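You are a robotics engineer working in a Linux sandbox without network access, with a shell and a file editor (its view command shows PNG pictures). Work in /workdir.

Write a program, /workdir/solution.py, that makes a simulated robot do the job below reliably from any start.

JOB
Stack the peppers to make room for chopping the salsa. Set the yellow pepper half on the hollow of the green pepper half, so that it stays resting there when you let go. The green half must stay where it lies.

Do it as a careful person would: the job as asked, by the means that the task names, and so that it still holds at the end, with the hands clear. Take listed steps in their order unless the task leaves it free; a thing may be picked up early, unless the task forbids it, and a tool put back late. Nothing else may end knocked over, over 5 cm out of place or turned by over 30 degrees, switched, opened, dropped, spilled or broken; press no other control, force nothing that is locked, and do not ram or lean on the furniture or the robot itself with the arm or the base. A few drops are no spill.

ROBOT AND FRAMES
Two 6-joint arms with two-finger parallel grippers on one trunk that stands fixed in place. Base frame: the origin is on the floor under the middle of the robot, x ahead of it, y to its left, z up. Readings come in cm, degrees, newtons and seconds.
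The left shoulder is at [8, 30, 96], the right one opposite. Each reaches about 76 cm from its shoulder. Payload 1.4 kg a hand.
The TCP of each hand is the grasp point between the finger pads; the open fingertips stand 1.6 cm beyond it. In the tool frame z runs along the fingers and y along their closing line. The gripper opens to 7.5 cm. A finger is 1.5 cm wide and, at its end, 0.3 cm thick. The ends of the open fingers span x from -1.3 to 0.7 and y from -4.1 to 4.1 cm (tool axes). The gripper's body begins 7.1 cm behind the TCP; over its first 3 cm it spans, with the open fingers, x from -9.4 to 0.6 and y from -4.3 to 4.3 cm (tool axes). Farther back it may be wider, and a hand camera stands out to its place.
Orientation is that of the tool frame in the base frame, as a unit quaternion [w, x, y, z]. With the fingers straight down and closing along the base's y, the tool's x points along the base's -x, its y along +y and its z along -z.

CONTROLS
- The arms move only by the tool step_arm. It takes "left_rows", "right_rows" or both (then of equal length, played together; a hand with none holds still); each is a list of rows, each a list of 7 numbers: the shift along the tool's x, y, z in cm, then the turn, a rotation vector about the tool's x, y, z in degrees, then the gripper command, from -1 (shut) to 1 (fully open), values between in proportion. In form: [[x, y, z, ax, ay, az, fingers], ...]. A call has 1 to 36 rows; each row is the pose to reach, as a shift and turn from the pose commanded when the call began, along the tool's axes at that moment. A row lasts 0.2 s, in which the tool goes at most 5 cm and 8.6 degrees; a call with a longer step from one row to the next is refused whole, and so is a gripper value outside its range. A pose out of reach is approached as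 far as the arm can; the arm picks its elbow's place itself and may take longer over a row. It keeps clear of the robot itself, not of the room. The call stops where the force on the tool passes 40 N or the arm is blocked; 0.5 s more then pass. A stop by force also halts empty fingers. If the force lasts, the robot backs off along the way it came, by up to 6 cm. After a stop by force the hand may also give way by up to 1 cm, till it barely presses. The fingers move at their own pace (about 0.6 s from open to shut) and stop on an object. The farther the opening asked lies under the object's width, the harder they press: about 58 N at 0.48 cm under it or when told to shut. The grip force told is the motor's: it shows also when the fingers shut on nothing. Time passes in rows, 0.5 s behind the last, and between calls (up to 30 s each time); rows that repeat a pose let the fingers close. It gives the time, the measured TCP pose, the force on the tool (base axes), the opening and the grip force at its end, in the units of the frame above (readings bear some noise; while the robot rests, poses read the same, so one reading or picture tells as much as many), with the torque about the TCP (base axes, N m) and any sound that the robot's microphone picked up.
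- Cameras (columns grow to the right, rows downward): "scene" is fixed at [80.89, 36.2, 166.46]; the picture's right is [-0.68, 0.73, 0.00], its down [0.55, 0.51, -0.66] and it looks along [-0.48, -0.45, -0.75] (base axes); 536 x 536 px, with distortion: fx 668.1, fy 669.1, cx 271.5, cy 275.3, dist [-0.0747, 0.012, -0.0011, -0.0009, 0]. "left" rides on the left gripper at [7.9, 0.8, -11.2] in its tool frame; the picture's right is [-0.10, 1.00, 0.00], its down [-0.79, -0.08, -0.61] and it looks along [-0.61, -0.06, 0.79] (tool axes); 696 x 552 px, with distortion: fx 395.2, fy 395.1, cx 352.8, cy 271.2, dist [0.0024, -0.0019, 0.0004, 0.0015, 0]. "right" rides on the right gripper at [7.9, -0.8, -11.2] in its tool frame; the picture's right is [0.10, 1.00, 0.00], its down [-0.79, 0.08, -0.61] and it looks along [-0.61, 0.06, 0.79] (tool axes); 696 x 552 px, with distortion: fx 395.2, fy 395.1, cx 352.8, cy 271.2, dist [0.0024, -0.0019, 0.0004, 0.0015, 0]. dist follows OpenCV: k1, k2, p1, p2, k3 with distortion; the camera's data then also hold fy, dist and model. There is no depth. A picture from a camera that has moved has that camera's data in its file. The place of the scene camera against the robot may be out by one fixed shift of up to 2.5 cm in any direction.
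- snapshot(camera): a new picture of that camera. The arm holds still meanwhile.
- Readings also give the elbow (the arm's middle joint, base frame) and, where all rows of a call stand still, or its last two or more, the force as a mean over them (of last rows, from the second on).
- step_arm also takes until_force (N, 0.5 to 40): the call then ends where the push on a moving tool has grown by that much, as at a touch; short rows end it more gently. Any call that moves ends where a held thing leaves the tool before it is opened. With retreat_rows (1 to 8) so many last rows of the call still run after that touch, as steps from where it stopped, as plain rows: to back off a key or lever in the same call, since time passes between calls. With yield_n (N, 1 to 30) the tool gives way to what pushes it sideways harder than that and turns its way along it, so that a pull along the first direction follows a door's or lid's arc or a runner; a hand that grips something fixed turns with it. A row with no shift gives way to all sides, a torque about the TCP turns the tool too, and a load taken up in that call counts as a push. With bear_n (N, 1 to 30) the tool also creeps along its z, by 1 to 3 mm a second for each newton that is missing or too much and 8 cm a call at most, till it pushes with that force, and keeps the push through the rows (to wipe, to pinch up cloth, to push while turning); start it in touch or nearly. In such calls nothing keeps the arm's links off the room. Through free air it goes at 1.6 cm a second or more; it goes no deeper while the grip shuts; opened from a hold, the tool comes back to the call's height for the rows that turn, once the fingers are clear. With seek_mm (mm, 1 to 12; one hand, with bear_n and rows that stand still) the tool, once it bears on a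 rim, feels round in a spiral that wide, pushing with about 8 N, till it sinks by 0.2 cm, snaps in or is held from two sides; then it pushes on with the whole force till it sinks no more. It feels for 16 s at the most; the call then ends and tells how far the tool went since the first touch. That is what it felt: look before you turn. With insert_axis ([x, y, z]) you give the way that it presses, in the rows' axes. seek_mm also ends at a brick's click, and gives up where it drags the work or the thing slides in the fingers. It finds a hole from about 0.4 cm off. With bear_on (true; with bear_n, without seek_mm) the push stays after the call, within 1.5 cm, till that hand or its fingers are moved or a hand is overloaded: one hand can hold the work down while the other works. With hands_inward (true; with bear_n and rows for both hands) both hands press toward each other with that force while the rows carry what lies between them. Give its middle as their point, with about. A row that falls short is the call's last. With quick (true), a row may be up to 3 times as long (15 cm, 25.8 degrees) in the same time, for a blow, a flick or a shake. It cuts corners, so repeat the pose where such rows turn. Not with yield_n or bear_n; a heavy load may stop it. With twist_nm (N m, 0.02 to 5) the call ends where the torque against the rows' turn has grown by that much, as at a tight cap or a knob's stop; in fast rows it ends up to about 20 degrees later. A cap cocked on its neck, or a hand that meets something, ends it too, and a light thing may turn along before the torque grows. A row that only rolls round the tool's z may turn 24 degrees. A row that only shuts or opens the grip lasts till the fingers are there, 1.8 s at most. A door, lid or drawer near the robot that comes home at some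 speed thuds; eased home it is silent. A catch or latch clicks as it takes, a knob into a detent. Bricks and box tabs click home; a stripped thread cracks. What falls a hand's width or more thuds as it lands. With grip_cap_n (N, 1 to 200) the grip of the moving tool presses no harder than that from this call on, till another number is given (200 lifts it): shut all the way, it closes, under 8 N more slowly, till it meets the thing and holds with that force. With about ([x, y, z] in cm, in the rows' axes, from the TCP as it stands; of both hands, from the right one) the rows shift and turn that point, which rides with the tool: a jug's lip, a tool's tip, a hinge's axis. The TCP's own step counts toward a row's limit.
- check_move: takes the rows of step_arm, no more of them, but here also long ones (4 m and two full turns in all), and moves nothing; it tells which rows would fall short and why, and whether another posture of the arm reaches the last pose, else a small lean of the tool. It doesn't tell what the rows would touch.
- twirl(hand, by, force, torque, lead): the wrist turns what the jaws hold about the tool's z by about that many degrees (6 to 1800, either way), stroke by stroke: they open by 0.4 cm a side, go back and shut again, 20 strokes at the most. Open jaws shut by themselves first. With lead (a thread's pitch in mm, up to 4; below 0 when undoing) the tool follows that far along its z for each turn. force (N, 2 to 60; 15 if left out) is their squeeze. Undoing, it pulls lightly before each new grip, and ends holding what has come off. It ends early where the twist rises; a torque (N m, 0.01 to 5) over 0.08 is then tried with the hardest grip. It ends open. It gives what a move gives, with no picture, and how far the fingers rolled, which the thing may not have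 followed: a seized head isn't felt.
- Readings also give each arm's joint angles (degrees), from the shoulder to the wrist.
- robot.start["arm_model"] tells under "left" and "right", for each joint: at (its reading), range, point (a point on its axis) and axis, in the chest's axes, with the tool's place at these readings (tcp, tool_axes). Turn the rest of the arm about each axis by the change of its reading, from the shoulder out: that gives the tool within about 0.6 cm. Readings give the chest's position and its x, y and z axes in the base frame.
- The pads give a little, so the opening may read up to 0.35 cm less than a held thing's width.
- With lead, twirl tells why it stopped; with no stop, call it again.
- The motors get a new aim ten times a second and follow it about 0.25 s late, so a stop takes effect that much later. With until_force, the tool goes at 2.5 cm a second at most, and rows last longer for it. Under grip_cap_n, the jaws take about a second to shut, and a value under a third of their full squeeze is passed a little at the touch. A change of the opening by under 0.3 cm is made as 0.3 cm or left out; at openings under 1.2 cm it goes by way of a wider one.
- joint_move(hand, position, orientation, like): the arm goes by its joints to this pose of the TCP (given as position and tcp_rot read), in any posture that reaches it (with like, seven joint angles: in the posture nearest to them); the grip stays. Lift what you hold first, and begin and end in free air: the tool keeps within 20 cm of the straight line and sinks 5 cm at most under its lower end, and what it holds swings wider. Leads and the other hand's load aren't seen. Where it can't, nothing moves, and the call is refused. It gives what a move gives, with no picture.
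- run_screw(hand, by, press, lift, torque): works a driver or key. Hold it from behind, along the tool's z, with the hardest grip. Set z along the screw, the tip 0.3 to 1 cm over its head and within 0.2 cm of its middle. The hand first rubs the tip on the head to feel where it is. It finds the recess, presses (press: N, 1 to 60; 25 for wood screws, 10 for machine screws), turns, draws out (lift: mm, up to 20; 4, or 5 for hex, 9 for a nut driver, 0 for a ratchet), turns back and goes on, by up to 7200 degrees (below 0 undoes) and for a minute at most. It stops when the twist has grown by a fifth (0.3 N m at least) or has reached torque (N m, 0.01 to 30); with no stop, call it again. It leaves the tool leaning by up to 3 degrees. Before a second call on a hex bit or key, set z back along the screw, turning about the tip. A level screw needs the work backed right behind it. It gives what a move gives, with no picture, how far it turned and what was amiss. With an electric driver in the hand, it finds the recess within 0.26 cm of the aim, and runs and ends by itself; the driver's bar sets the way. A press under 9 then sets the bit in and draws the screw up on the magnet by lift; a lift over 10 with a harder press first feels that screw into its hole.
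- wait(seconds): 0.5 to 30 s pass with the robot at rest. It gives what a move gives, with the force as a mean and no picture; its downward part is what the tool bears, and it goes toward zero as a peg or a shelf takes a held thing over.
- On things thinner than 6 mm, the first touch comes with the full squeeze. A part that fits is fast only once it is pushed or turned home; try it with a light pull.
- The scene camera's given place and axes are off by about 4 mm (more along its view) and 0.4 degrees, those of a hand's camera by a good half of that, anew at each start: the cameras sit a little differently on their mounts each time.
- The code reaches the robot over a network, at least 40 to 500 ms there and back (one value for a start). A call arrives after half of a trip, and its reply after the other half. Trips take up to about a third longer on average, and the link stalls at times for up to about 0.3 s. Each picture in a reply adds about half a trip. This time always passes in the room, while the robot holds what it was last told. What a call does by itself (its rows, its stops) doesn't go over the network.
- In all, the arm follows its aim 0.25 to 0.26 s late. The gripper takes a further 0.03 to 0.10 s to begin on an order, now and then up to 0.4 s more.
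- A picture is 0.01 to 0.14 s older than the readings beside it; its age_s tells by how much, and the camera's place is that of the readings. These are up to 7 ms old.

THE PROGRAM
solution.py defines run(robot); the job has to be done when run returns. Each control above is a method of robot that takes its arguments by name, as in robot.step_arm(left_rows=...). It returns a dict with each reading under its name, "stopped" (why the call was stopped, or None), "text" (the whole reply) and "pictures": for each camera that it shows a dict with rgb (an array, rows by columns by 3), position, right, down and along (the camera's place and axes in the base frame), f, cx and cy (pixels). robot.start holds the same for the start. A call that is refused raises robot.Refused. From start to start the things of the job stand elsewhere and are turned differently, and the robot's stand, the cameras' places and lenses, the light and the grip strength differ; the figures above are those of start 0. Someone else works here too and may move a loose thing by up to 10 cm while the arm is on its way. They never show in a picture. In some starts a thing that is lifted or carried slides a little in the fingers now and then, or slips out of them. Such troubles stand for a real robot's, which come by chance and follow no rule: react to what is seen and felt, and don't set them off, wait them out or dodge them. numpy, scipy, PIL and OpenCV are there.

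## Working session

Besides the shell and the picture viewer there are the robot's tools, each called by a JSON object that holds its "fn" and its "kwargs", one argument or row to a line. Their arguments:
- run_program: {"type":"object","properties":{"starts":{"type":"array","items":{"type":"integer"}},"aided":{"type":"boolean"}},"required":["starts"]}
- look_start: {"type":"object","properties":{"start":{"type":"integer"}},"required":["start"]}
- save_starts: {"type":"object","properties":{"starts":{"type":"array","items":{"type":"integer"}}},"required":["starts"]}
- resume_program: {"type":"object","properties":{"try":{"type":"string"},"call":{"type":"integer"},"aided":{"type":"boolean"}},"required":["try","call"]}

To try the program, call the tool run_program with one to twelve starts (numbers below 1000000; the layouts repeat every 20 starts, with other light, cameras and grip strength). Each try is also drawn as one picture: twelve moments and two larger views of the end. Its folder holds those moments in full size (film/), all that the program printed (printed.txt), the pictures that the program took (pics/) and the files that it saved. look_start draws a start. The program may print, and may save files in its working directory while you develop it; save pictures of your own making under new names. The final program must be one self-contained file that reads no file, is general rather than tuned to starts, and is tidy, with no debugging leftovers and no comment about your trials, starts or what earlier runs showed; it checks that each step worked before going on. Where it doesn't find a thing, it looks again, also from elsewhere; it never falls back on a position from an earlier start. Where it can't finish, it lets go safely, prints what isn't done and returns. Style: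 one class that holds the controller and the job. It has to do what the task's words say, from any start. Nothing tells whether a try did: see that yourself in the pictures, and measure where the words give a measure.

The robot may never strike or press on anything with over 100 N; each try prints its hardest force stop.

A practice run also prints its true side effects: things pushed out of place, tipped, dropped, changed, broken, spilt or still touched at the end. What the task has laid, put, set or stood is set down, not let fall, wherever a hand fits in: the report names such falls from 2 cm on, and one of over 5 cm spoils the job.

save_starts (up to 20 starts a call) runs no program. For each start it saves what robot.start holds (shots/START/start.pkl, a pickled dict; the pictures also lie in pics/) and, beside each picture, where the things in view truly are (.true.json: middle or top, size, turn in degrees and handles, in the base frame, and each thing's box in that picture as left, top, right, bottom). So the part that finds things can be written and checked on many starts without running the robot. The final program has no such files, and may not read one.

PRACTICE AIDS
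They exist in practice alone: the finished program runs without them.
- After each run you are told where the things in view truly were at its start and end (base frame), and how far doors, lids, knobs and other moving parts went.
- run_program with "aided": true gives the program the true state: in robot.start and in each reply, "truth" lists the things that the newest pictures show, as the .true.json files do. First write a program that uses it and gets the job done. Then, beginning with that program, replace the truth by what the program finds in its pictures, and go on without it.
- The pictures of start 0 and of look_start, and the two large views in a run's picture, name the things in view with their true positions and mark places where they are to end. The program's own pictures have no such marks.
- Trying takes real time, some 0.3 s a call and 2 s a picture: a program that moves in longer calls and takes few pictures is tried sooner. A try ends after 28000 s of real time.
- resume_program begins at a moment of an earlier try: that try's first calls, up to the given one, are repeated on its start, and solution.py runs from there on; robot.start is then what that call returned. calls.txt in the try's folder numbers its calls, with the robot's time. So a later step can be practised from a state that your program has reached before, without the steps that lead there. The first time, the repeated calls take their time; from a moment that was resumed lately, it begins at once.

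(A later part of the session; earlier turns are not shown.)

```bash
cd /workdir && sed -n 1,450p dev/main.py
```

```text
"""Sets the yellow pepper half on the hollow of the green one.

The scene picture serves as a map of the speckled counter. Each hand picture is registered to
that map, which tells where the hand truly is, and the halves are found by fitting their outlines.
The yellow half is held softly by its two dimpled ends, the one width that fits the jaws. Where
no arm can do that and reach the green half too, it is first set down or drawn to a better spot.

Lengths are in cm and angles in degrees. Poses are 4x4 matrices, often whole arrays of them.
"""
import contextlib
import itertools

import cv2
import numpy as np
from numpy.linalg import inv, norm
from scipy import ndimage
from scipy.interpolate import CubicSpline
from scipy.optimize import least_squares
from scipy.spatial.transform import Rotation

HANDS = {"left": 1, "right": -1}
UP = np.array([0.0, 0.0, 1.0])
FINGERS_DOWN = np.diag([-1.0, 1.0, -1.0, 1.0])
COUNTER = 90.0
OPEN = 7.5
STRADDLE = 3.0
SNUG = 1.45
GRIP_FORCE = 10
# Outline of a finger as its camera sees it: tool x, distance outward from the pad, tool z.
FINGER = np.array([[-7.0, 0, -7.0], [-3.3, 0, -2.2], [-0.55, 0, 1.55], [0.6, 0, 1.5], [0.65, 0.2, 1.45],
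                   [0.65, 0.7, -1.25], [0.65, 2.1, -4.6], [0.65, 2.8, -7.0]])
PAD = np.array([-0.3, 0.0, 0.25])
# Balls that cover what stands out from the hand: middle in the tool frame, and radius.
CAMERA = np.array([[7.7, 0, -10.8, 3]])
TIPS = np.array([[0, -4, 1.2, 0.3], [0, 4, 1.2, 0.3]])
FLANKS = np.array([[x, side * y, z, 0.6] for side in (-1, 1)
                   for x, y, z in ((-3.3, 2.4, -2.2), (-5.2, 3.4, -4.6), (-9.4, 4.3, -7.1), (0.6, 3.6, -4.6))])
# The halves in mm, at even steps round their upright axis: three radii, and the height of the cut.
SHAPES = {
    "yellow": dict(
        foot=[24, 25, 25, 24, 23, 22, 23, 26, 26, 25, 28, 27],
        belly=[29, 32, 30, 32, 35, 34, 31, 32, 32, 32, 33, 34, 32, 33, 36, 35, 34, 34, 35, 36, 36, 38, 35, 29],
        rim=[32, 34, 34, 35, 38, 37, 36, 35, 36, 36, 35, 35, 32, 34, 38, 38, 38, 37, 37, 37, 39, 40, 38, 31],
        top=[26, 29, 28, 27, 28, 29, 29, 25, 26, 30, 31, 28]),
    "green": dict(
        foot=[19, 29, 28, 28, 30, 29, 28, 24, 21, 21, 21, 17],
        belly=[32, 45, 45, 38, 34, 30, 27, 26, 34, 39, 38, 37, 42, 34, 28, 27, 27, 29, 30, 31, 32, 33, 29, 27],
        rim=[25, 40, 45, 41, 37, 36, 36, 38, 41, 43, 41, 41, 45, 41, 36, 33, 32, 32, 34, 35, 34, 30, 25, 19],
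        top=[34, 33, 32, 33, 34, 33, 30, 32, 34, 35, 34, 31]),
}
HOLLOW = np.array([0.15, 0.35, 3.1])  # where the yellow half's foot rests, in the green half's frame
CARRY_HEIGHT = 4.5
MOVES = 9
GRID = 0.1
# How far a fit may shift and turn a half, along and about the half's own axes.
LYING = (2, 2, 0, 0, 0, 20)
STEADY = (0.4, 0.4, 0, 0, 0, 1)
LOOSE = (2, 2, 1.5, 12, 12, 20)
HELD = (0.2, 0, 0.7, 10, 2, 2)


def pose(shift=(0, 0, 0), yaw=0, pitch=0, roll=0):
    angles = np.stack(np.broadcast_arrays(yaw, pitch, roll), -1)
    turns = Rotation.from_euler("ZYX", angles.reshape(-1, 3), degrees=True).as_matrix()
    result = np.zeros(np.broadcast_shapes(np.shape(shift)[:-1], angles.shape[:-1]) + (4, 4))
    result[..., :3, :3] = turns.reshape(angles.shape + (3,))
    result[..., :3, 3] = shift
    result[..., 3, 3] = 1
    return result


def place(frame):
    return frame[..., :3, 3]


def apply(frame, points):
    return points @ frame[:3, :3].T + frame[:3, 3]


def angles(frame):
    return Rotation.from_matrix(frame[..., :3, :3]).as_euler("ZYX", degrees=True)


def rotvec(frame):
    return Rotation.from_matrix(frame[..., :3, :3]).as_rotvec(degrees=True)


def tilt(frame):
    return np.degrees(np.arccos(np.clip(frame[2, 2], -1, 1)))


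def bearing(vector):
    return np.degrees(np.arctan2(vector[..., 1], vector[..., 0]))


def apart(a, b):
    return norm((a - b)[..., :2], axis=-1)


def alike(a, b):
    change = inv(a) @ b
    return (norm(place(change), axis=-1) < 3) & (norm(rotvec(change), axis=-1) < 20)


def changed(frame, before, after):
    """The frame, shifted as far and turned about its own origin as much as from before to after."""
    result = after @ inv(before) @ frame
    result[..., :3, 3] = place(frame) + place(after) - place(before)
    return result


class PepperStacker:
    def __init__(self, robot):
        self.robot = robot
        self.troubles = (RuntimeError, ValueError, cv2.error, robot.Refused)
        self.state = dict(robot.start)
        self.chest = np.array(robot.start["chest position"], float)
        self.sent = {hand: self.reading(hand) for hand in HANDS}
        self.opening = dict.fromkeys(HANDS, OPEN)
        self.sighted = {hand: (np.eye(4), np.eye(4)) for hand in HANDS}  # last read and true pose
        self.mount = {}  # each hand's camera in the frame of its tool
        self.calibrated = set()
        for hand in HANDS:
            view = self.view_of(robot.start["pictures"][hand])
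            self.mount[hand] = inv(self.sent[hand]) @ view["pose"]
            self.see_fingers(hand, view)
        self.skins = {name: self.skin(shape) for name, shape in SHAPES.items()}
        self.halves = {}
        self.hand = None  # the hand that is at the halves
        self.aim = None  # the pose in which that hand is to take the yellow half
        self.failed = {hand: [] for hand in HANDS}  # the aims that came to nothing
        self.held = None  # the yellow half in the frame of the tool that holds it
        self.source = None  # how the held half lay when it was picked up
        self.map = self.seen = self.bare = None
        self.grid_origin = self.chest[:2] + [15, -60]

    # ---- arms ----

    def reading(self, hand):
        result = pose(self.state[hand + "_position"])
        result[:3, :3] = Rotation.from_quat(np.roll(self.state[hand + "_tcp_rot"], -1)).as_matrix()
        return result

    def tool(self, hand):
        """Where the tool truly is: its reading, put right by what its camera last saw."""
        return changed(self.reading(hand), *self.sighted[hand])

    def as_read(self, hand, tools):
        return changed(tools, *self.sighted[hand][::-1])

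    def shoulder(self, hand):
        return self.chest + [6, 30 * HANDS[hand], 0]

    def slack(self, hand, read):
        """How far the arm stays from its limits in these poses: 0 at a limit, 1 with room to adjust."""
        def dot(a, b):
            return (a * b).sum(-1)

        x, z = read[..., :3, 0], read[..., :3, 2]
        wrist = place(read) - 16.64 * z - 4.4 * x - self.shoulder(hand)
        out = wrist * [1, 1, 0] / norm(wrist[..., :2], axis=-1, keepdims=True)
        side = np.cross(UP, out)
        link = z - dot(z, side)[..., None] * side
        link /= norm(link, axis=-1, keepdims=True)
        ahead, above = dot(wrist - 7.39 * link, out) - 2, (wrist - 7.39 * link)[..., 2]
        span, upper, fore = np.hypot(ahead, above), 26.4, 25.23
        bend = np.arccos(np.clip((span ** 2 - upper ** 2 - fore ** 2) / (2 * upper * fore), -1, 1))
        forearm = np.arctan2(ahead, above) + np.arctan2(upper * np.sin(bend), fore + upper * np.cos(bend))
        pitch = np.degrees(np.arctan2(dot(link, out), link[..., 2])) % 360 - np.degrees(forearm) - 13.76
        sway = np.degrees(np.arcsin(np.clip(dot(z, side), -1, 1)))
        roll = np.degrees(np.arccos(np.clip(dot(x, np.cross(side, link)), -1, 1)))
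        return np.min([(upper + fore - span) / 2, (span - 18) / 3, ahead / 5, (88 - abs(pitch)) / 6,
                       (88 - abs(sway)) / 10, (118 - roll) / 7], axis=0)

    def play(self, hand, path, **options):
        """Runs through poses of the readings' frame, one to a row."""
        fingers = 2 * self.opening[hand] / OPEN - 1
        for first in range(0, len(path), 24):
            part = path[first:first + 24]
            steps = inv(self.sent[hand]) @ part
            rows = np.c_[place(steps), rotvec(steps), np.full(len(part), fingers)].tolist()
            reply = self.robot.step_arm(**{hand + "_rows": rows}, **options)
            self.state.update(reply)
            self.sent[hand] = part[-1]
            off = norm(place(self.reading(hand)) - place(part[-1]))
            if reply["stopped"] or "out of reach" in reply["text"] and off > 2.2:
                self.sent[hand] = self.reading(hand)
                raise RuntimeError(f"the {hand} arm stopped short: {reply['stopped'] or 'out of reach'}")

    def travel(self, hand, end, pace):
        """Goes to a pose of the readings' frame, as straight and as near to it as the joints allow."""
        start = self.sent[hand]
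        first, last = angles(start @ FINGERS_DOWN), angles(end @ FINGERS_DOWN)
        turn = (last - first + 180) % 360 - 180
        share = np.linspace(0, 1, 400)[:, None]
        inward = (self.shoulder(hand) - place(end)) * [1, 1, 0] / apart(self.shoulder(hand), place(end))
        for short, bow in itertools.product((0, 0.5, 1, 2), (0, 3, 6, 12)):
            line = place(start) + share * (place(end) - place(start))
            line += inward * (short * share + bow * np.sin(np.pi * share) * min(1, abs(turn).max() / 45))
            paths = [pose(line, *(first + timing * (turn + [extra, 0, 0])).T) @ FINGERS_DOWN
                     for timing in (share, 1 - (1 - share) ** 3, share ** 3)
                     for extra in ((0, 360, -360) if abs(turn[0]) > 90 else (0,))]
            path = max(paths, key=lambda way: min(0.5, self.slack(hand, way[8:]).min().round(2)))
            if self.slack(hand, path).min() > min(0.05, self.slack(hand, start) - 0.05):
                break
        else:
            raise RuntimeError(f"the {hand} arm cannot reach that far")
        steps = inv(path[:-1]) @ path[1:]
        length = np.cumsum(np.maximum(norm(place(steps), axis=1) / pace, norm(rotvec(steps), axis=1) / 6.5))
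        eased = np.sin(np.linspace(0, np.pi / 2, int(1.6 * length[-1]) + 2)[1:]) ** 2
        self.play(hand, path[np.minimum(1 + np.searchsorted(length, eased * length[-1]), len(path) - 1)])

    def go(self, hand, tool, pace=3.5):
        self.travel(hand, self.as_read(hand, tool), pace)

    def settle(self, hand, tool, within, lead=1.6):
        """Works the tool to a near pose against the joints' friction; it never aims farther than `lead` past it."""
        for _ in range(4):
            if self.is_at(hand, tool, within):
                break
            aim = changed(self.sent[hand], self.tool(hand), tool)
            past = place(aim) - place(self.as_read(hand, tool))
            aim[:3, 3] -= past - np.clip(past, -lead, lead)
            self.travel(hand, aim, 1.2)

    def is_at(self, hand, tool, within):
        """Is the tool that near the pose along the closing line, across it and in height?"""
        now, closing = self.tool(hand), tool[:3, 1]
        error = np.array([closing, np.cross(closing, UP), UP]) @ (place(now) - place(tool))
        return (abs(error) < within).all() and norm(rotvec(inv(now) @ tool)) < 3.5

    def set_fingers(self, hand, opening):
        self.opening[hand] = opening
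        self.play(hand, np.array([self.sent[hand]] * 4), grip_cap_n=GRIP_FORCE if opening <= SNUG else 200)

    def withdraw(self):
        """Takes both hands up and out to their sides, clear of the counter and of the scene camera."""
        for hand, side in HANDS.items():
            home = pose(self.shoulder(hand) + [14, 24 * side, 6], 60 * side, -20) @ FINGERS_DOWN
            if norm(place(self.sent[hand]) - place(home)) > 4:
                rise = min(8, COUNTER + 10 - place(self.sent[hand])[2])
                if rise > 1:
                    self.travel(hand, pose(rise * UP) @ self.sent[hand], 2.5)
                self.opening[hand] = OPEN
                self.travel(hand, home, 3.5)
                if norm(place(self.reading(hand)) - place(home)) > 0.8:
                    self.sent[hand] = self.reading(hand)

    # ---- pictures ----

    @staticmethod
    def view_of(picture):
        rgb, eye = picture["rgb"], pose(picture["position"])
        eye[:3, :3] = Rotation.from_matrix([picture["right"], picture["down"], picture["along"]]).as_matrix().T
        lens = np.array([[picture["f"], 0, picture["cx"]], [0, picture["fy"], picture["cy"]], [0, 0, 1]])
        return dict(rgb=rgb, pose=eye, lens=lens, dist=np.array(picture["dist"], float),
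                    shade=np.log(rgb.mean(2, dtype=np.float32) + 10), hidden=np.zeros(rgb.shape[:2], bool))

    @staticmethod
    def project(view, points):
        local = apply(inv(view["pose"]), points)
        flat = local[..., :2] / np.maximum(local[..., 2:], 0.5)
        r2 = np.minimum((flat ** 2).sum(-1, keepdims=True), 2)
        k1, k2, p1, p2 = view["dist"][:4]
        flat = flat * (1 + k1 * r2 + k2 * r2 ** 2 + 2 * (flat @ [p2, p1])[..., None]) + r2 * [p2, p1]
        return flat * view["lens"].diagonal()[:2] + view["lens"][:2, 2]

    @staticmethod
    def point_at(view, pixel, height):
        flat = cv2.undistortPoints(np.array([[pixel]], float), view["lens"], view["dist"])
        ray, eye = view["pose"][:3, :3] @ np.append(flat, 1), place(view["pose"])
        return eye + ray * (height - eye[2]) / min(ray[2], -0.05)

    @staticmethod
    def paint(view, outlines):
        mask = np.zeros(view["rgb"].shape[:2], np.uint8)
        for outline in outlines:
            cv2.fillPoly(mask, [np.int32(np.round(outline * 8))], 1, shift=3)
        return mask > 0

    @staticmethod
    def sample(image, pixels, order=1, **border):
        return ndimage.map_coordinates(image, [pixels[..., 1], pixels[..., 0]], order=order, **border)

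    @staticmethod
    def colour_masks(rgb):
        """Yellow and green patches, once the light's tint is taken from the grey things around them."""
        image = cv2.GaussianBlur(rgb.astype(np.float32), (0, 0), 1.0) + 6
        small = cv2.resize(image, None, fx=1 / 8, fy=1 / 8, interpolation=cv2.INTER_AREA)
        r, g, b = np.moveaxis(small, 2, 0)
        grey = (g < 1.75 * b) & (g < 1.05 * r) & (r < 1.38 * g) & (g > 55)
        tint = cv2.GaussianBlur(small * (grey / g)[..., None], (0, 0), 5) + 1e-3
        image /= cv2.resize(tint / tint[..., 1:2], image.shape[1::-1])
        h, s, v = np.moveaxis(cv2.cvtColor(image, cv2.COLOR_RGB2HSV), 2, 0)
        cores = {"yellow": (h > 37) & (h < 62) & (s > 0.68), "green": (h > 76) & (h < 140) & (s > 0.45)}
        fringes = {"yellow": (h < 90) & ((h > 28) & (s > 0.64) | (h > 44) & (s > 0.24) & (s * v > 40)),
                   "green": (h > 55) & (h < 150) & ((s > 0.24) | (s * v > 16))}
        box = np.ones((3, 3))
        away = {name: ndimage.distance_transform_edt(~ndimage.binary_opening(core, box))
                for name, core in cores.items()}
        nearest = np.minimum(np.minimum(*away.values()), 15)
        masks = {}
        for name, fringe in fringes.items():
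            mask = np.uint8(fringe & (away[name] <= nearest))
            widest_gap = 1 + 2 * max(3, int(0.07 * np.sqrt(mask.sum())))
            disc = cv2.getStructuringElement(cv2.MORPH_ELLIPSE, (widest_gap, widest_gap))
            mask = cv2.morphologyEx(mask, cv2.MORPH_CLOSE, disc)
            masks[name] = ndimage.binary_opening(ndimage.binary_fill_holes(mask), box)
        return masks

    def look(self, camera):
        """Takes a picture. A hand's picture also brings the true place of that hand up to date."""
        view = self.view_of(self.robot.snapshot(camera=camera)["pictures"][camera])
        if camera in HANDS:
            self.see_fingers(camera, view)
            view["pose"] = self.tool(camera) @ self.mount[camera]
            if self.register(view, place(self.tool(camera))):
                self.sighted[camera] = self.reading(camera), view["pose"] @ inv(self.mount[camera])
        return self.segment(view)

    def segment(self, view):
        """Adds each half's patches to a view, and where something else may hide that half."""
        masks = self.colour_masks(view["rgb"])
        glare = ndimage.binary_closing(view["rgb"].min(2) > 170, iterations=2)
        covered = {"yellow": ndimage.binary_erosion(masks["green"], iterations=4),
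                   "green": ndimage.binary_dilation(masks["yellow"], iterations=4)}
        for name, mask in masks.items():
            distance = ndimage.distance_transform_edt(~mask) - ndimage.distance_transform_edt(mask)
            view[name] = dict(blobs=ndimage.label(mask)[0], distance=distance, glare=glare & (distance > 2),
                              hidden=view["hidden"] | covered[name])
        return view

    def see_fingers(self, hand, view):
        """Finds once from the fingers' dark outline how the camera sits, and marks what they hide."""
        gap = self.state[hand + "_finger_gap"]
        fingers = np.array([(FINGER + [0, gap / 2, 0]) * [1, side, 1] for side in (-1, 1)])
        view["pose"] = self.mount[hand]
        if hand not in self.calibrated and gap > OPEN - 0.3:
            corners, share = fingers[:, 1:-1, None], np.linspace(0, 1, 14, endpoint=False)[:, None]
            points = corners[:, :-1] * (1 - share) + corners[:, 1:] * share
            edges = np.diff(self.project(view, corners), axis=1)
            outward = edges[..., ::-1] * [1.5, -1.5] / norm(edges, axis=-1, keepdims=True)
            outward[0] *= -1
            shade, shift = cv2.GaussianBlur(view["shade"], (0, 0), 1), np.zeros(3)
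            grid = np.array(list(itertools.product(range(-6, 7), repeat=3))) * [1, 1, 2] @ view["pose"][:3, :3].T
            for step in (0.1, 0.025):
                shifts = shift + step * grid
                pixels = self.project(view, points + shifts[:, None, None, None])
                contrast = self.sample(shade, pixels + outward) - self.sample(shade, pixels - outward)
                scores = np.clip(contrast, -0.5, 0.5).mean((1, 2, 3))
                shift = shifts[scores.argmax()]
            if scores.max() > 0.3:
                self.calibrated.add(hand)
                view["pose"] = self.mount[hand] = pose(-shift) @ self.mount[hand]
        body = np.array([[0.6, -9, -5.6], [0.6, 9, -5.6], [-6, 9, -11], [-6, -9, -11]])
        outlines = [self.project(view, part) for part in (*fingers, body)]
        view["hidden"] = ndimage.binary_dilation(self.paint(view, outlines), iterations=4)

    def from_above(self, view, xs, ys):
        """For each point of a grid on the counter, its pixel in the view."""
        return self.project(view, np.stack(np.broadcast_arrays(xs[:, None], ys, COUNTER), -1))

    def speckles(self, view, grid):
        """The counter's pattern on a grid, evened out; zero where the view does not show it."""
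        pixels = self.from_above(view, *grid)
        image = self.sample(view["shade"], pixels, mode="nearest")
        image = cv2.GaussianBlur(image, (0, 0), 1.5) - cv2.GaussianBlur(image, (0, 0), 6)
        image /= np.sqrt(cv2.GaussianBlur(image ** 2, (0, 0), 12)) + 0.01
        return image * self.sample(np.uint8(~view["hidden"]), pixels, order=0)

    @staticmethod
    def pair_up(seen, mapped, reach):
        """The middle cells of patches of one pattern, each with the cell within reach where the other is most alike."""
        size, pairs, mapped = 37, [], np.pad(mapped, reach)
        for i, j in itertools.product(range(0, len(seen) - size, 14), repeat=2):
            patch = seen[i:i + size, j:j + size]
            if np.count_nonzero(patch) > 0.9 * patch.size:
                around = mapped[i:i + size + 2 * reach, j:j + size + 2 * reach]
                _, score, _, (column, row) = cv2.minMaxLoc(cv2.matchTemplate(around, patch, cv2.TM_CCORR))
                if score > 0.2 * patch.size:
                    pairs.append([[i, j], [i + row - reach, j + column - reach]])
        return np.reshape(pairs, (-1, 2, 2)) + size // 2

    def register(self, view, centre):
        """Puts a hand camera's pose right by matching the counter's pattern round a point to the map."""
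        grid = centre[:2, None] + np.arange(-22, 22, GRID)
        mapped, placed = self.speckles(self.map, grid), dict(view)
        for reach, tolerance, least in ((70, 0.35, 12), (12, 0.15, 35)):
            pairs = grid[:, 0] + GRID * self.pair_up(self.speckles(placed, grid), mapped, reach)
            if len(pairs) < least:
                return False
            agree = cv2.findHomography(pairs[:, 0], pairs[:, 1], cv2.RANSAC, tolerance, maxIters=20000)[1].ravel() > 0
            if agree.sum() < least:
                return False
            seen, true = np.insert(pairs[agree], 2, COUNTER, axis=2).swapaxes(0, 1).copy()
            guess = inv(placed["pose"])
            _, turn, shift = cv2.solvePnP(true, self.project(placed, seen), view["lens"], view["dist"],
                                          cv2.Rodrigues(guess[:3, :3])[0], guess[:3, 3:].copy(), True)
            found = pose(shift.ravel())
            found[:3, :3] = cv2.Rodrigues(turn)[0]
            placed["pose"] = inv(found)
        change = found @ view["pose"]
        if norm(place(change)) > 7 or norm(rotvec(change)) > 14:
            return False
        view["pose"] = placed["pose"]
        return True

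    def find_bare_counter(self):
        """Marks on a grid what the map shows, and where that is bare counter or the yellow half."""
        pixels = self.from_above(self.map, *(self.grid_origin[n] + GRID * np.arange(count)
                                             for n, count in enumerate((800, 1200))))
        self.seen = self.sample(np.ones(self.map["shade"].shape), pixels, order=0) > 0
        colour = np.dstack([self.sample(plane, pixels, mode="nearest") for plane in self.map["rgb"].transpose(2, 0, 1)])
        shade = np.log(colour.mean(2, dtype=np.float32) + 40)
        grain = cv2.cornerMinEigenVal(cv2.GaussianBlur(shade, (0, 0), 1.5) - cv2.GaussianBlur(shade, (0, 0), 5), 11)
        speckled = self.seen & (grain > 0.09 * np.percentile(grain[self.seen], 80))
        speckled = cv2.medianBlur(np.uint8(speckled), 9) > 0
        # Light may make the counter much warmer or cooler, but hardly greener.
        tone = np.log(cv2.medianBlur(colour, 15) + 10.0) @ np.array([[1.3, 0, -1.3], [2, -4, 2]]).T
        yellow = ndimage.binary_dilation(self.silhouette(self.map, "yellow", self.halves["yellow"]), iterations=10)
        self.bare = speckled & (norm(tone - np.median(tone[speckled], axis=0), axis=2) < 1)
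        self.bare |= self.sample(np.uint8(yellow), pixels, order=0) > 0

    def room(self, points, unseen):
        """How far the counter is bare round these points. What the map does not show counts as `unseen`."""
        bare = ndimage.binary_closing(np.where(self.seen, self.bare, unseen), iterations=3)
        distance = GRID * cv2.distanceTransform(np.uint8(bare), cv2.DIST_L2, 5)
        return self.sample(distance, (points[..., :2] - self.grid_origin)[..., ::-1] / GRID)

    # ---- the halves ----

    @staticmethod
    def skin(shape):
        """Rings of points on a half's outside, from its foot at the origin up to its rim."""
        around = np.radians(np.arange(0, 360, 5))
        rings = {name: CubicSpline(np.linspace(0, 2 * np.pi, len(mm) + 1), mm + mm[:1], bc_type="periodic")(around) / 10
                 for name, mm in shape.items()}
        profile = CubicSpline(np.sqrt([0, 0.15, 0.6, 1]), [0 * around, rings["foot"], rings["belly"], rings["rim"]])
        levels = np.linspace(0.1, 1, 10)
        radii = profile(levels)
        return np.stack([radii * np.cos(around), radii * np.sin(around), levels[:, None] ** 2 * rings["top"]], -1)

    def silhouette(self, view, name, frame):
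        rings = self.project(view, apply(frame, self.skins[name]))
        sections = np.concatenate([rings[:, :36], rings[::-1, 36:]]).swapaxes(0, 1)
        return self.paint(view, [*rings, *sections])

    def fit(self, views, name, guess, spread):
        """The pose near a guess at which a half's outline best follows its patch in the views."""
        skin, free, middle = self.skins[name], np.flatnonzero(spread), pose(2 * UP)
```

```bash
cd /workdir && sed -n 450,900p dev/main.py
```

```text
        skin, free, middle = self.skins[name], np.flatnonzero(spread), pose(2 * UP)

        def posed(x):
            change = np.zeros(6)
            change[free] = x * np.take(spread, free)
            return guess @ middle @ pose(change[:3], *change[:2:-1]) @ inv(middle)

        def misses(x, edges, tolerance):
            frame, terms = posed(x), [x]
            for view, edge in edges:
                pixels = self.project(view, apply(frame, edge))
                pixel_size = norm(place(frame) - place(view["pose"])) / view["lens"][0, 0]
                miss = (self.sample(view[name]["distance"], pixels, mode="nearest") + 1) * pixel_size / tolerance
                terms.append(np.sign(miss) * np.sqrt(np.log1p(miss ** 2) / len(edge)) * 70 * tolerance)
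            return np.concatenate(terms)

        x = np.zeros(len(free))
        for tolerance in (0.6, 0.25, 0.1):
            edges = []
            for view in views:
                pixels = self.project(view, apply(posed(x), skin))
                inner = cv2.erode(np.uint8(self.silhouette(view, name, posed(x))), np.ones((3, 3)))
                edge = skin[self.sample(inner | view[name]["hidden"], pixels, order=0, cval=1) == 0]
                if len(edge) >= 15:
                    edges.append((view, edge))
            x = least_squares(misses, x, max_nfev=8, ftol=1e-3, args=(edges, tolerance)).x
        return posed(x)

    def match(self, views, name, frame):
        """How well a half at this pose agrees with its patch, in the worst view that shows it; 0 if none does."""
        scores, agreed = [], 0
        for view in views:
            pixels, layer = self.project(view, apply(frame, self.skins[name])), view[name]
            if (self.sample(np.uint8(~layer["hidden"]), pixels, order=0) > 0).mean() > 0.2:
                model = self.silhouette(view, name, frame)
                patch = np.isin(layer["blobs"], layer["blobs"][model]) & (layer["blobs"] > 0)
                patch &= cv2.dilate(np.uint8(model), np.ones((41, 41))) > 0
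                wrong = ((model ^ patch) & ~layer["hidden"]) * np.where(layer["glare"], 0.3, 1)
                scores.append(1 - wrong.sum() / (model | patch).sum())
                agreed = max(agreed, (model & patch).sum() / model.sum())
        return min(scores) if agreed > 0.12 else 0

    def rib(self, view, frame):
        """How clearly a bright line shows where the yellow half at this pose has its rib."""
        across, along = np.meshgrid(np.arange(-13, 4) / 10, np.arange(-18, 19) / 10)
        pixels = self.project(view, apply(frame, np.dstack([along, across, np.full(along.shape, 1.9)])))
        profile = self.sample(view["shade"], pixels).mean(0)
        return (profile[5:-5] - np.maximum(profile[:-10], profile[10:])).max()

    def track(self, views, name, spread, least=0.85):
        """Refines a half's pose; tells whether it is still about where it was."""
        if name not in self.halves:
            return False
        frame = self.fit(views, name, self.halves[name], spread)
        if self.match(views, name, frame) < least:
            return False
        self.halves[name] = frame
        return True

    def search(self, views, name, spread):
        """Tries a half at every turn on each patch of its colour and size that lies within reach."""
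        def merit(frame):
            ribs = sum(self.rib(view, frame) for view in views) if name == "yellow" else 0
            return self.match(views, name, frame) + 0.15 * ribs

        for view in views:
            blobs, found = view[name]["blobs"], []
            for label in range(1, blobs.max() + 1):
                foot = self.point_at(view, ndimage.center_of_mass(blobs == label)[::-1], COUNTER + 2) - 2 * UP
                if min(apart(foot, self.shoulder(hand)) for hand in HANDS) > 76:
                    continue
                if 0.35 < (blobs == label).sum() / (self.silhouette(view, name, pose(foot)).sum() + 1) < 1.7:
                    found += [self.fit(views, name, pose(foot, yaw), spread) for yaw in range(0, 360, 30)]
            found = [frame for frame in found if self.match(views, name, frame) > 0.82]
            if found:
                self.halves[name] = max(found, key=merit)
                return True
        return False

    def locate(self, views, name):
        """Finds a half anew. It takes a hand's view to tell whether the yellow one is off the counter."""
        if name == "green" or views[0] is self.map:
            return self.track(views, name, LYING) or self.search(views, name, LYING)
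        if not (self.track(views, name, LOOSE) or self.search(views, name, LOOSE)):
            return False
        frame = self.halves[name]
        if place(frame)[2] < COUNTER + 0.8 and tilt(frame) < 25:
            self.halves[name] = self.fit(views, name, pose([*place(frame)[:2], COUNTER], angles(frame)[0]), LYING)
        return True

    def confirm(self, view):
        """Finds the yellow half from close by. Glare can mislead one view, so the map has a say where it agrees."""
        if not self.is_lying():
            return self.track([view], "yellow", STEADY)
        if self.search([view, self.map], "yellow", LYING) and self.track([view], "yellow", LYING):
            return True
        return self.search([view], "yellow", LYING)

    def peek(self, point):
        """A picture of a point on the counter from above, taken by the nearer hand."""
        hand = min(HANDS, key=lambda name: apart(point, self.shoulder(name)))
        out = point - self.shoulder(hand)
        short = np.arange(4, 50)[:, None] * out * [1, 1, 0] / norm(out[:2])
        tools = pose(point - short + 13 * UP, bearing(out), -30) @ FINGERS_DOWN
        self.go(hand, tools[np.argmax(self.slack(hand, self.as_read(hand, tools)) > 0.5)])
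        view = self.look(hand)
        self.withdraw()
        return view

    def survey(self, views):
        """Finds both halves with the hands out of the way, and looks from elsewhere if need be."""
        self.withdraw()
        self.map = self.look("scene")
        missing = [name for name in ("green", "yellow") if not self.locate([*views, self.map], name)]
        if not (missing or views) and apart(*map(place, self.halves.values())) < 9:
            missing = ["yellow"]
        lookouts = [place(self.halves[name]) for name in sorted(self.halves, key=missing.count, reverse=True)]
        lookouts += [self.chest + [52, y, 0] for y in (12, -12, 35, -35)]
        while missing:
            if not lookouts:
                raise RuntimeError(f"the {missing[0]} half is not to be seen")
            view = self.peek(np.append(lookouts.pop(0)[:2], COUNTER))
            missing = [name for name in missing
                       if not (self.locate([view, self.map], name) or self.locate([view], name))]

    def hollow(self):
        return apply(self.halves["green"], HOLLOW)

    def is_lying(self):
        return place(self.halves["yellow"])[2] < COUNTER + 0.1 and tilt(self.halves["yellow"]) < 1

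    def is_stacked(self):
        yellow = self.halves["yellow"]
        return (apart(apply(yellow, UP), self.hollow()) < 1.5 and tilt(yellow) < 25
                and place(yellow)[2] > COUNTER + 1.7)

    # ---- planning ----

    @staticmethod
    def grips():
        """Ways to hold the yellow half by its ends, as tools in its frame, and how awkward each is."""
        side, skew, slant, lean = np.array(list(itertools.product(
            (90, -90), (0, -6, 6), (0, -8, 8), range(15, 46, 5))), float).T
        height = (2.4 + abs(slant) / 40)[:, None] * UP
        tools = pose(height, side + skew, 0, slant) @ pose(pitch=-lean) @ FINGERS_DOWN @ pose(-PAD)
        return tools, abs(skew) / 4 + abs(slant) / 3 + ((lean - 20) / 15) ** 2

    def hooks(self):
        """Ways to straddle the yellow half's wall away from its rib, as tools in its frame."""
        rim, tools = self.skins["yellow"][-1], []
        for index, side, lean in itertools.product([*range(12, 29, 2), *range(46, 61, 2)], (90, -90), (25, 32, 40, 47)):
            heading = bearing(np.cross(UP, rim[index + 4] - rim[index - 4]))
            wall = pose(rim[index], heading) @ pose([0.5, 0, -0.7], pitch=-lean) @ pose([0.35, 0, 0])
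            tools.append(wall @ FINGERS_DOWN @ pose(yaw=side) @ pose([0.3, 0, -0.55]))
        return np.array(tools)

    @staticmethod
    def raised(tools, up, back=0):
        result = tools.copy()
        result[..., :3, 3] += up * UP - back * tools[..., :3, 2]
        return result

    def strain(self, hand, tools, up=6, least=0.6):
        """The cost of reaching these poses and of rising from them; endless where that fails."""
        read = self.as_read(hand, tools)
        slack = np.min([self.slack(hand, read), self.slack(hand, self.raised(read, up)) + 1,
                        self.slack(hand, self.raised(read, 3, 5)) + 0.2], axis=0)
        return np.where(slack > least, np.maximum(0, 1.8 - slack) ** 3 * 4.5, np.inf)

    def crowding(self, tools, balls, near_edge, deepest=1):
        """The cost of parts of the hand coming low over the green half or over anything else on the counter."""
        points = balls[:, :3] @ tools[..., :3, :3].swapaxes(-1, -2) + place(tools)[..., None, :]
        room = np.where(points[..., 0] > near_edge, self.room(points, True), np.inf)
        room = np.minimum(room, apart(points, self.hollow()) - 6)
        depth = (balls[:, 3] - np.maximum(room, points[..., 2] - COUNTER - 4.5)).max(-1)
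        return np.where(depth < deepest, 12 * np.maximum(depth, 0), np.inf)

    def reluctance(self, hand, tools, resolve):
        """The cost of repeating what has failed, and of giving up the pose in which a hand already waits."""
        cost, now = 2 * sum(alike(aim, tools) for aim in self.failed[hand]), self.tool(hand)
        if hand != self.hand:
            return cost + 2 * resolve
        return cost + norm(rotvec(inv(now) @ tools), axis=1) / 90 + resolve * ~alike(now, self.raised(tools, 3, 5))

    def plan(self, resolve):
        """The next move: its hand, its kind, the tool in the yellow half's frame, and where the half goes."""
        yellow, (grips, awkward) = self.halves["yellow"], self.grips()
        here, yaw = place(yellow), angles(yellow)[0]
        spots = np.array([[here[0] + x, here[1] + y, COUNTER] for x in range(-18, 10, 3) for y in range(-24, 25, 3)])
        spots = spots[(self.room(spots, False) > 5.5) & (apart(spots, self.hollow()) > 12)]
        spots = spots[np.argsort(apart(spots, here))[:90]]
        rests = pose(np.r_[[here], spots][:, None], yaw + np.arange(0, 360, 20))
        rests[0, 0] = yellow
        cramped = np.maximum(0, 8 - self.room(place(rests[:, 0]), False)) / 2
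        tools = rests[:, :, None] @ grips
        near_edge = place(rests)[..., 0].min()
        awkward = awkward + self.crowding(tools, CAMERA, near_edge)
        awkward[0, 0] += self.crowding(tools[0, 0], TIPS, near_edge, np.inf)
        # Costs by hand, spot, turn of the half and grip; the first spot and turn are the present ones.
        hold = np.array([self.strain(hand, tools) + awkward for hand in HANDS])
        goals = pose(self.hollow(), np.arange(0, 360, 10))[:, None] @ grips
        finish = np.array([self.strain(hand, goals, 3).min(0) for hand in HANDS])
        direct = hold + finish[:, None, None]
        onward = hold + (direct.min((0, 3)) + 4 + cramped[:, None] + apart(place(rests), here) / 15)[:, :, None]
        onward[:, 0] = np.inf
        relay = hold + onward.min((1, 2), keepdims=True)
        prospect = np.minimum(direct, relay)[:, :, 0].min((0, 2))
        hooks = self.hooks()
        pull = (here - place(rests[1:, 0])) / (apart(here, place(rests[1:, 0]))[:, None] + 1e-6)
        headings = (yellow @ hooks)[:, :3, 2] * [1, 1, 0]
        in_line = pull @ (headings / norm(headings, axis=1, keepdims=True)).T
        way_free = self.room(np.array([(here + spots) / 2, (here + 3 * spots) / 4]), False).min(0) > 4.5
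        effort = np.where((in_line > 0.8) & way_free[:, None], 10 * (1 - in_line), np.inf)
        effort += ((prospect + cramped)[1:] + 6 + apart(spots, here) / 5)[:, None] + 2 * (norm(headings, axis=1) > 0.7)
        way = rests[1:, :1] + np.linspace(0, 1, 6)[:, None, None, None, None] * (yellow - rests[1:, :1])
        effort += self.crowding(way @ hooks, np.r_[CAMERA, FLANKS], near_edge).max(0)
        options = []
        for n, hand in enumerate(HANDS):
            stack, shift = (costs[n, 0, 0] + self.reluctance(hand, tools[0, 0], resolve) for costs in (direct, relay))
            options.append((stack.min(), hand, "stack", grips[stack.argmin()], None))
            rest = rests[np.unravel_index(onward[n, ..., shift.argmin()].argmin(), rests.shape[:2])]
            options.append((shift.min(), hand, "shift", grips[shift.argmin()], rest))
            if len(spots) and here[2] < COUNTER + 1.5:
                draw = effort + self.strain(hand, yellow @ hooks, 0) + self.strain(hand, rests[1:, :1] @ hooks, 0)
                draw += self.reluctance(hand, yellow @ hooks, resolve)
                spot, hook = np.unravel_index(draw.argmin(), draw.shape)
                options.append((draw.min(), hand, "draw", hooks[hook], rests[spot + 1, 0]))
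        cost, *move = min(options, key=lambda option: option[0])
        if not np.isfinite(cost):
            raise RuntimeError("the pepper halves are out of reach")
        return move

    # ---- the job ----

    def line_up(self, grip, up, back, within):
        """Brings the tool to a pose by the yellow half, watching that the half stays where it is."""
        before = place(self.halves["yellow"])
        for _ in range(4):
            self.settle(self.hand, self.raised(self.halves["yellow"] @ grip, up, back), 0.7 * np.array(within))
            found = self.track([self.look(self.hand)], "yellow", STEADY, 0.75)
            if not found or apart(place(self.halves["yellow"]), before) > 0.9:
                raise RuntimeError("the yellow half is not seen where it was")
            if self.is_at(self.hand, self.raised(self.halves["yellow"] @ grip, up, back), within):
                return
        raise RuntimeError("the fingers do not line up with the yellow half")

    def approach(self):
        """Chooses the next move and brings its hand over the yellow half, keeping to it more with each look."""
        self.find_bare_counter()
        self.hand, _, grip, _ = self.plan(0)
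        for resolve in (1, 4, 16, 64):
            self.aim = self.halves["yellow"] @ grip
            self.go(self.hand, self.raised(self.aim, 3, 5))
            if not self.confirm(self.look(self.hand)):
                raise RuntimeError("the yellow half is not seen where it was")
            hand, kind, grip, rest = self.plan(resolve)
            if hand != self.hand:
                self.withdraw()
                self.hand = hand
            elif alike(self.tool(hand), self.raised(self.halves["yellow"] @ grip, 3, 5)):
                return kind, grip, rest
        raise RuntimeError("no hand gets over the yellow half")

    def draw(self, hook, rest):
        """Slides the yellow half along the counter, with its wall loosely between the fingers."""
        self.set_fingers(self.hand, STRADDLE)
        self.line_up(hook, 0, 3.2, (0.3, 0.5, 0.5))
        self.settle(self.hand, self.raised(self.halves["yellow"] @ hook, 0, 1.6), (0.3, 0.5, 0.4))
        self.line_up(hook, 0, 0, (0.45, 0.6, 0.45))
        with contextlib.suppress(RuntimeError):  # the arm reports a loss if the loose wall shifts between the pads
            self.set_fingers(self.hand, SNUG)
        self.go(self.hand, self.raised(rest @ hook, 0.15), 1.2)
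        self.halves["yellow"] = rest

    def pick(self, grip):
        """Takes the yellow half by its ends and lifts it."""
        self.line_up(grip, 3.5, 0, (0.17, 0.5, 0.7))
        self.line_up(grip, 0, 0, (0.45, 0.6, 0.45))
        self.set_fingers(self.hand, 0)
        if self.is_lying() or self.source is None:
            self.source = self.halves["yellow"]
        self.held = inv(self.tool(self.hand)) @ self.halves["yellow"]
        self.watch()
        self.level(CARRY_HEIGHT)

    def is_holding(self):
        return self.held is not None and 5.3 < self.state[self.hand + "_finger_gap"] < 7.3

    def watch(self, must_see=True):
        """Checks that the hand still holds the yellow half, and sees how it sits in the fingers."""
        view = self.look(self.hand)
        self.halves["yellow"] = self.tool(self.hand) @ self.held
        if not self.is_holding():
            raise RuntimeError("the yellow half is not in the fingers")
        if not self.track([view], "yellow", HELD, 0.7) and must_see:
            raise RuntimeError("the yellow half is not seen to sit well in the fingers")
        self.held = inv(self.tool(self.hand)) @ self.halves["yellow"]
        return view

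    def foot(self):
        """The point under the held half's middle on which it would stand."""
        return apply(self.tool(self.hand) @ self.held, 2 * UP) - 2 * UP

    def holding_at(self, foot, yaw=0):
        """The tool, turned by yaw from how it stands, that brings the held half's foot to a point."""
        return pose(foot, yaw) @ pose(-self.foot()) @ self.tool(self.hand)

    def level(self, height):
        """Brings the held half to a height over the counter, also if it slides on the way."""
        for _ in range(3):
            self.settle(self.hand, self.holding_at(np.append(self.foot()[:2], COUNTER + height)), (1, 1, 0.35))
            view = self.watch()
            if self.foot()[2] > COUNTER + height - 0.6:
                return view
        raise RuntimeError("the yellow half does not come up")

    def find_green(self, view):
        """Looks for the green half past the held one, and then with the scene camera."""
        if not (self.track([view], "green", LYING) or self.locate([self.look("scene")], "green")
                or self.search([view], "green", LYING)):
            raise RuntimeError("the green half is not to be seen")

    def carry(self):
        """Takes the held half to just short of the green one, turned so that the arm can go on and set it there."""
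        yaws = np.arange(-180, 180, 10)
        costs = self.strain(self.hand, self.holding_at(self.hollow(), yaws), 3, least=0.25) + abs(yaws) / 200
        if not np.isfinite(costs.min()):
            raise RuntimeError("the green half is out of this hand's reach")
        yaw, back = yaws[costs.argmin()], (self.foot() - self.hollow()) * [1, 1, 0]
        if norm(back) > 10 or abs(yaw) > 10:
            stops = self.hollow() + back * np.minimum(1, np.arange(8, -1, -1) / norm(back))[:, None]
            stops[:, 2] = COUNTER + CARRY_HEIGHT
            tools = self.holding_at(stops, yaw)
            self.go(self.hand, tools[np.argmax(self.slack(self.hand, self.as_read(self.hand, tools)) > 0.4)], 1.8)

    def stack(self):
        """Brings the held half over the green one's rim and lowers it onto the hollow."""
        for _ in range(7):
            if apart(self.foot(), self.hollow()) > 2:
                self.carry()
                self.level(CARRY_HEIGHT + 0.8)
                self.go(self.hand, self.holding_at(self.hollow() + 2.2 * UP), 1.5)
            else:
                self.settle(self.hand, self.holding_at(self.hollow() + 1.2 * UP), (0.25, 0.25, 0.5))
            self.find_green(self.watch())
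            if apart(self.foot(), self.hollow()) < 0.5:
                self.lower(self.hollow())
                return
        raise RuntimeError("the yellow half does not line up with the green one")

    def shift(self, rest):
        """Sets the held half down on the counter, at this pose."""
        yaw = angles(rest)[0] - angles(self.tool(self.hand) @ self.held)[0]
        self.go(self.hand, self.holding_at(place(rest) + CARRY_HEIGHT * UP, yaw), 1.8)
        self.watch(must_see=False)
        self.lower(place(rest))

    def lower(self, foot):
        self.settle(self.hand, self.holding_at(foot + 0.35 * UP), (0.4, 0.4, 0.3), 1.0)
        self.halves["yellow"] = self.tool(self.hand) @ self.held

    def let_go(self):
        """Frees the yellow half from the fingers, and backs the hand off."""
        hand, self.held = self.hand, None
        if self.opening[hand] in (0, OPEN):
            self.set_fingers(hand, OPEN)
            self.travel(hand, self.raised(self.sent[hand], 2.5, 0.5), 1.2)
            self.travel(hand, self.raised(self.sent[hand], 1.5, 4.5), 2)
        else:
            self.set_fingers(hand, STRADDLE)
            self.travel(hand, self.raised(self.sent[hand], 1.5, 6), 1.5)
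        self.hand = None
        return self.look(hand)

    def move(self):
        """Makes the next move, and returns the hand's view of its outcome."""
        kind, grip, rest = self.approach()
        if kind == "draw":
            self.draw(grip, rest)
        elif kind == "shift":
            self.pick(grip)
            self.shift(rest)
        else:
            self.pick(grip)
            self.stack()
        return self.let_go()

    def recover(self):
        """Sets down what is still held where it came from, and gets the hand free."""
        with contextlib.suppress(*self.troubles):
            if self.is_holding():
                self.travel(self.hand, self.raised(self.sent[self.hand], 1.5), 1.2)
                self.shift(self.source)
        with contextlib.suppress(*self.troubles):
            if self.hand:
                self.failed[self.hand].append(self.aim)
                self.let_go()
        self.hand = self.held = None
        self.halves.pop("yellow", None)

    def run(self):
        views = []
        for count in range(MOVES + 1):
            try:
                self.survey(views)
                if self.is_stacked():
                    print("The yellow half rests on the hollow of the green half.")
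                    return
                if count < MOVES:
                    views = [self.move()]
            except self.troubles as problem:
                print(f"A step failed: {problem}.")
                views = []
                self.recover()
        print("Not done: the yellow half is not seen to rest on the green half.")


def run(robot):
    PepperStacker(robot).run()
```

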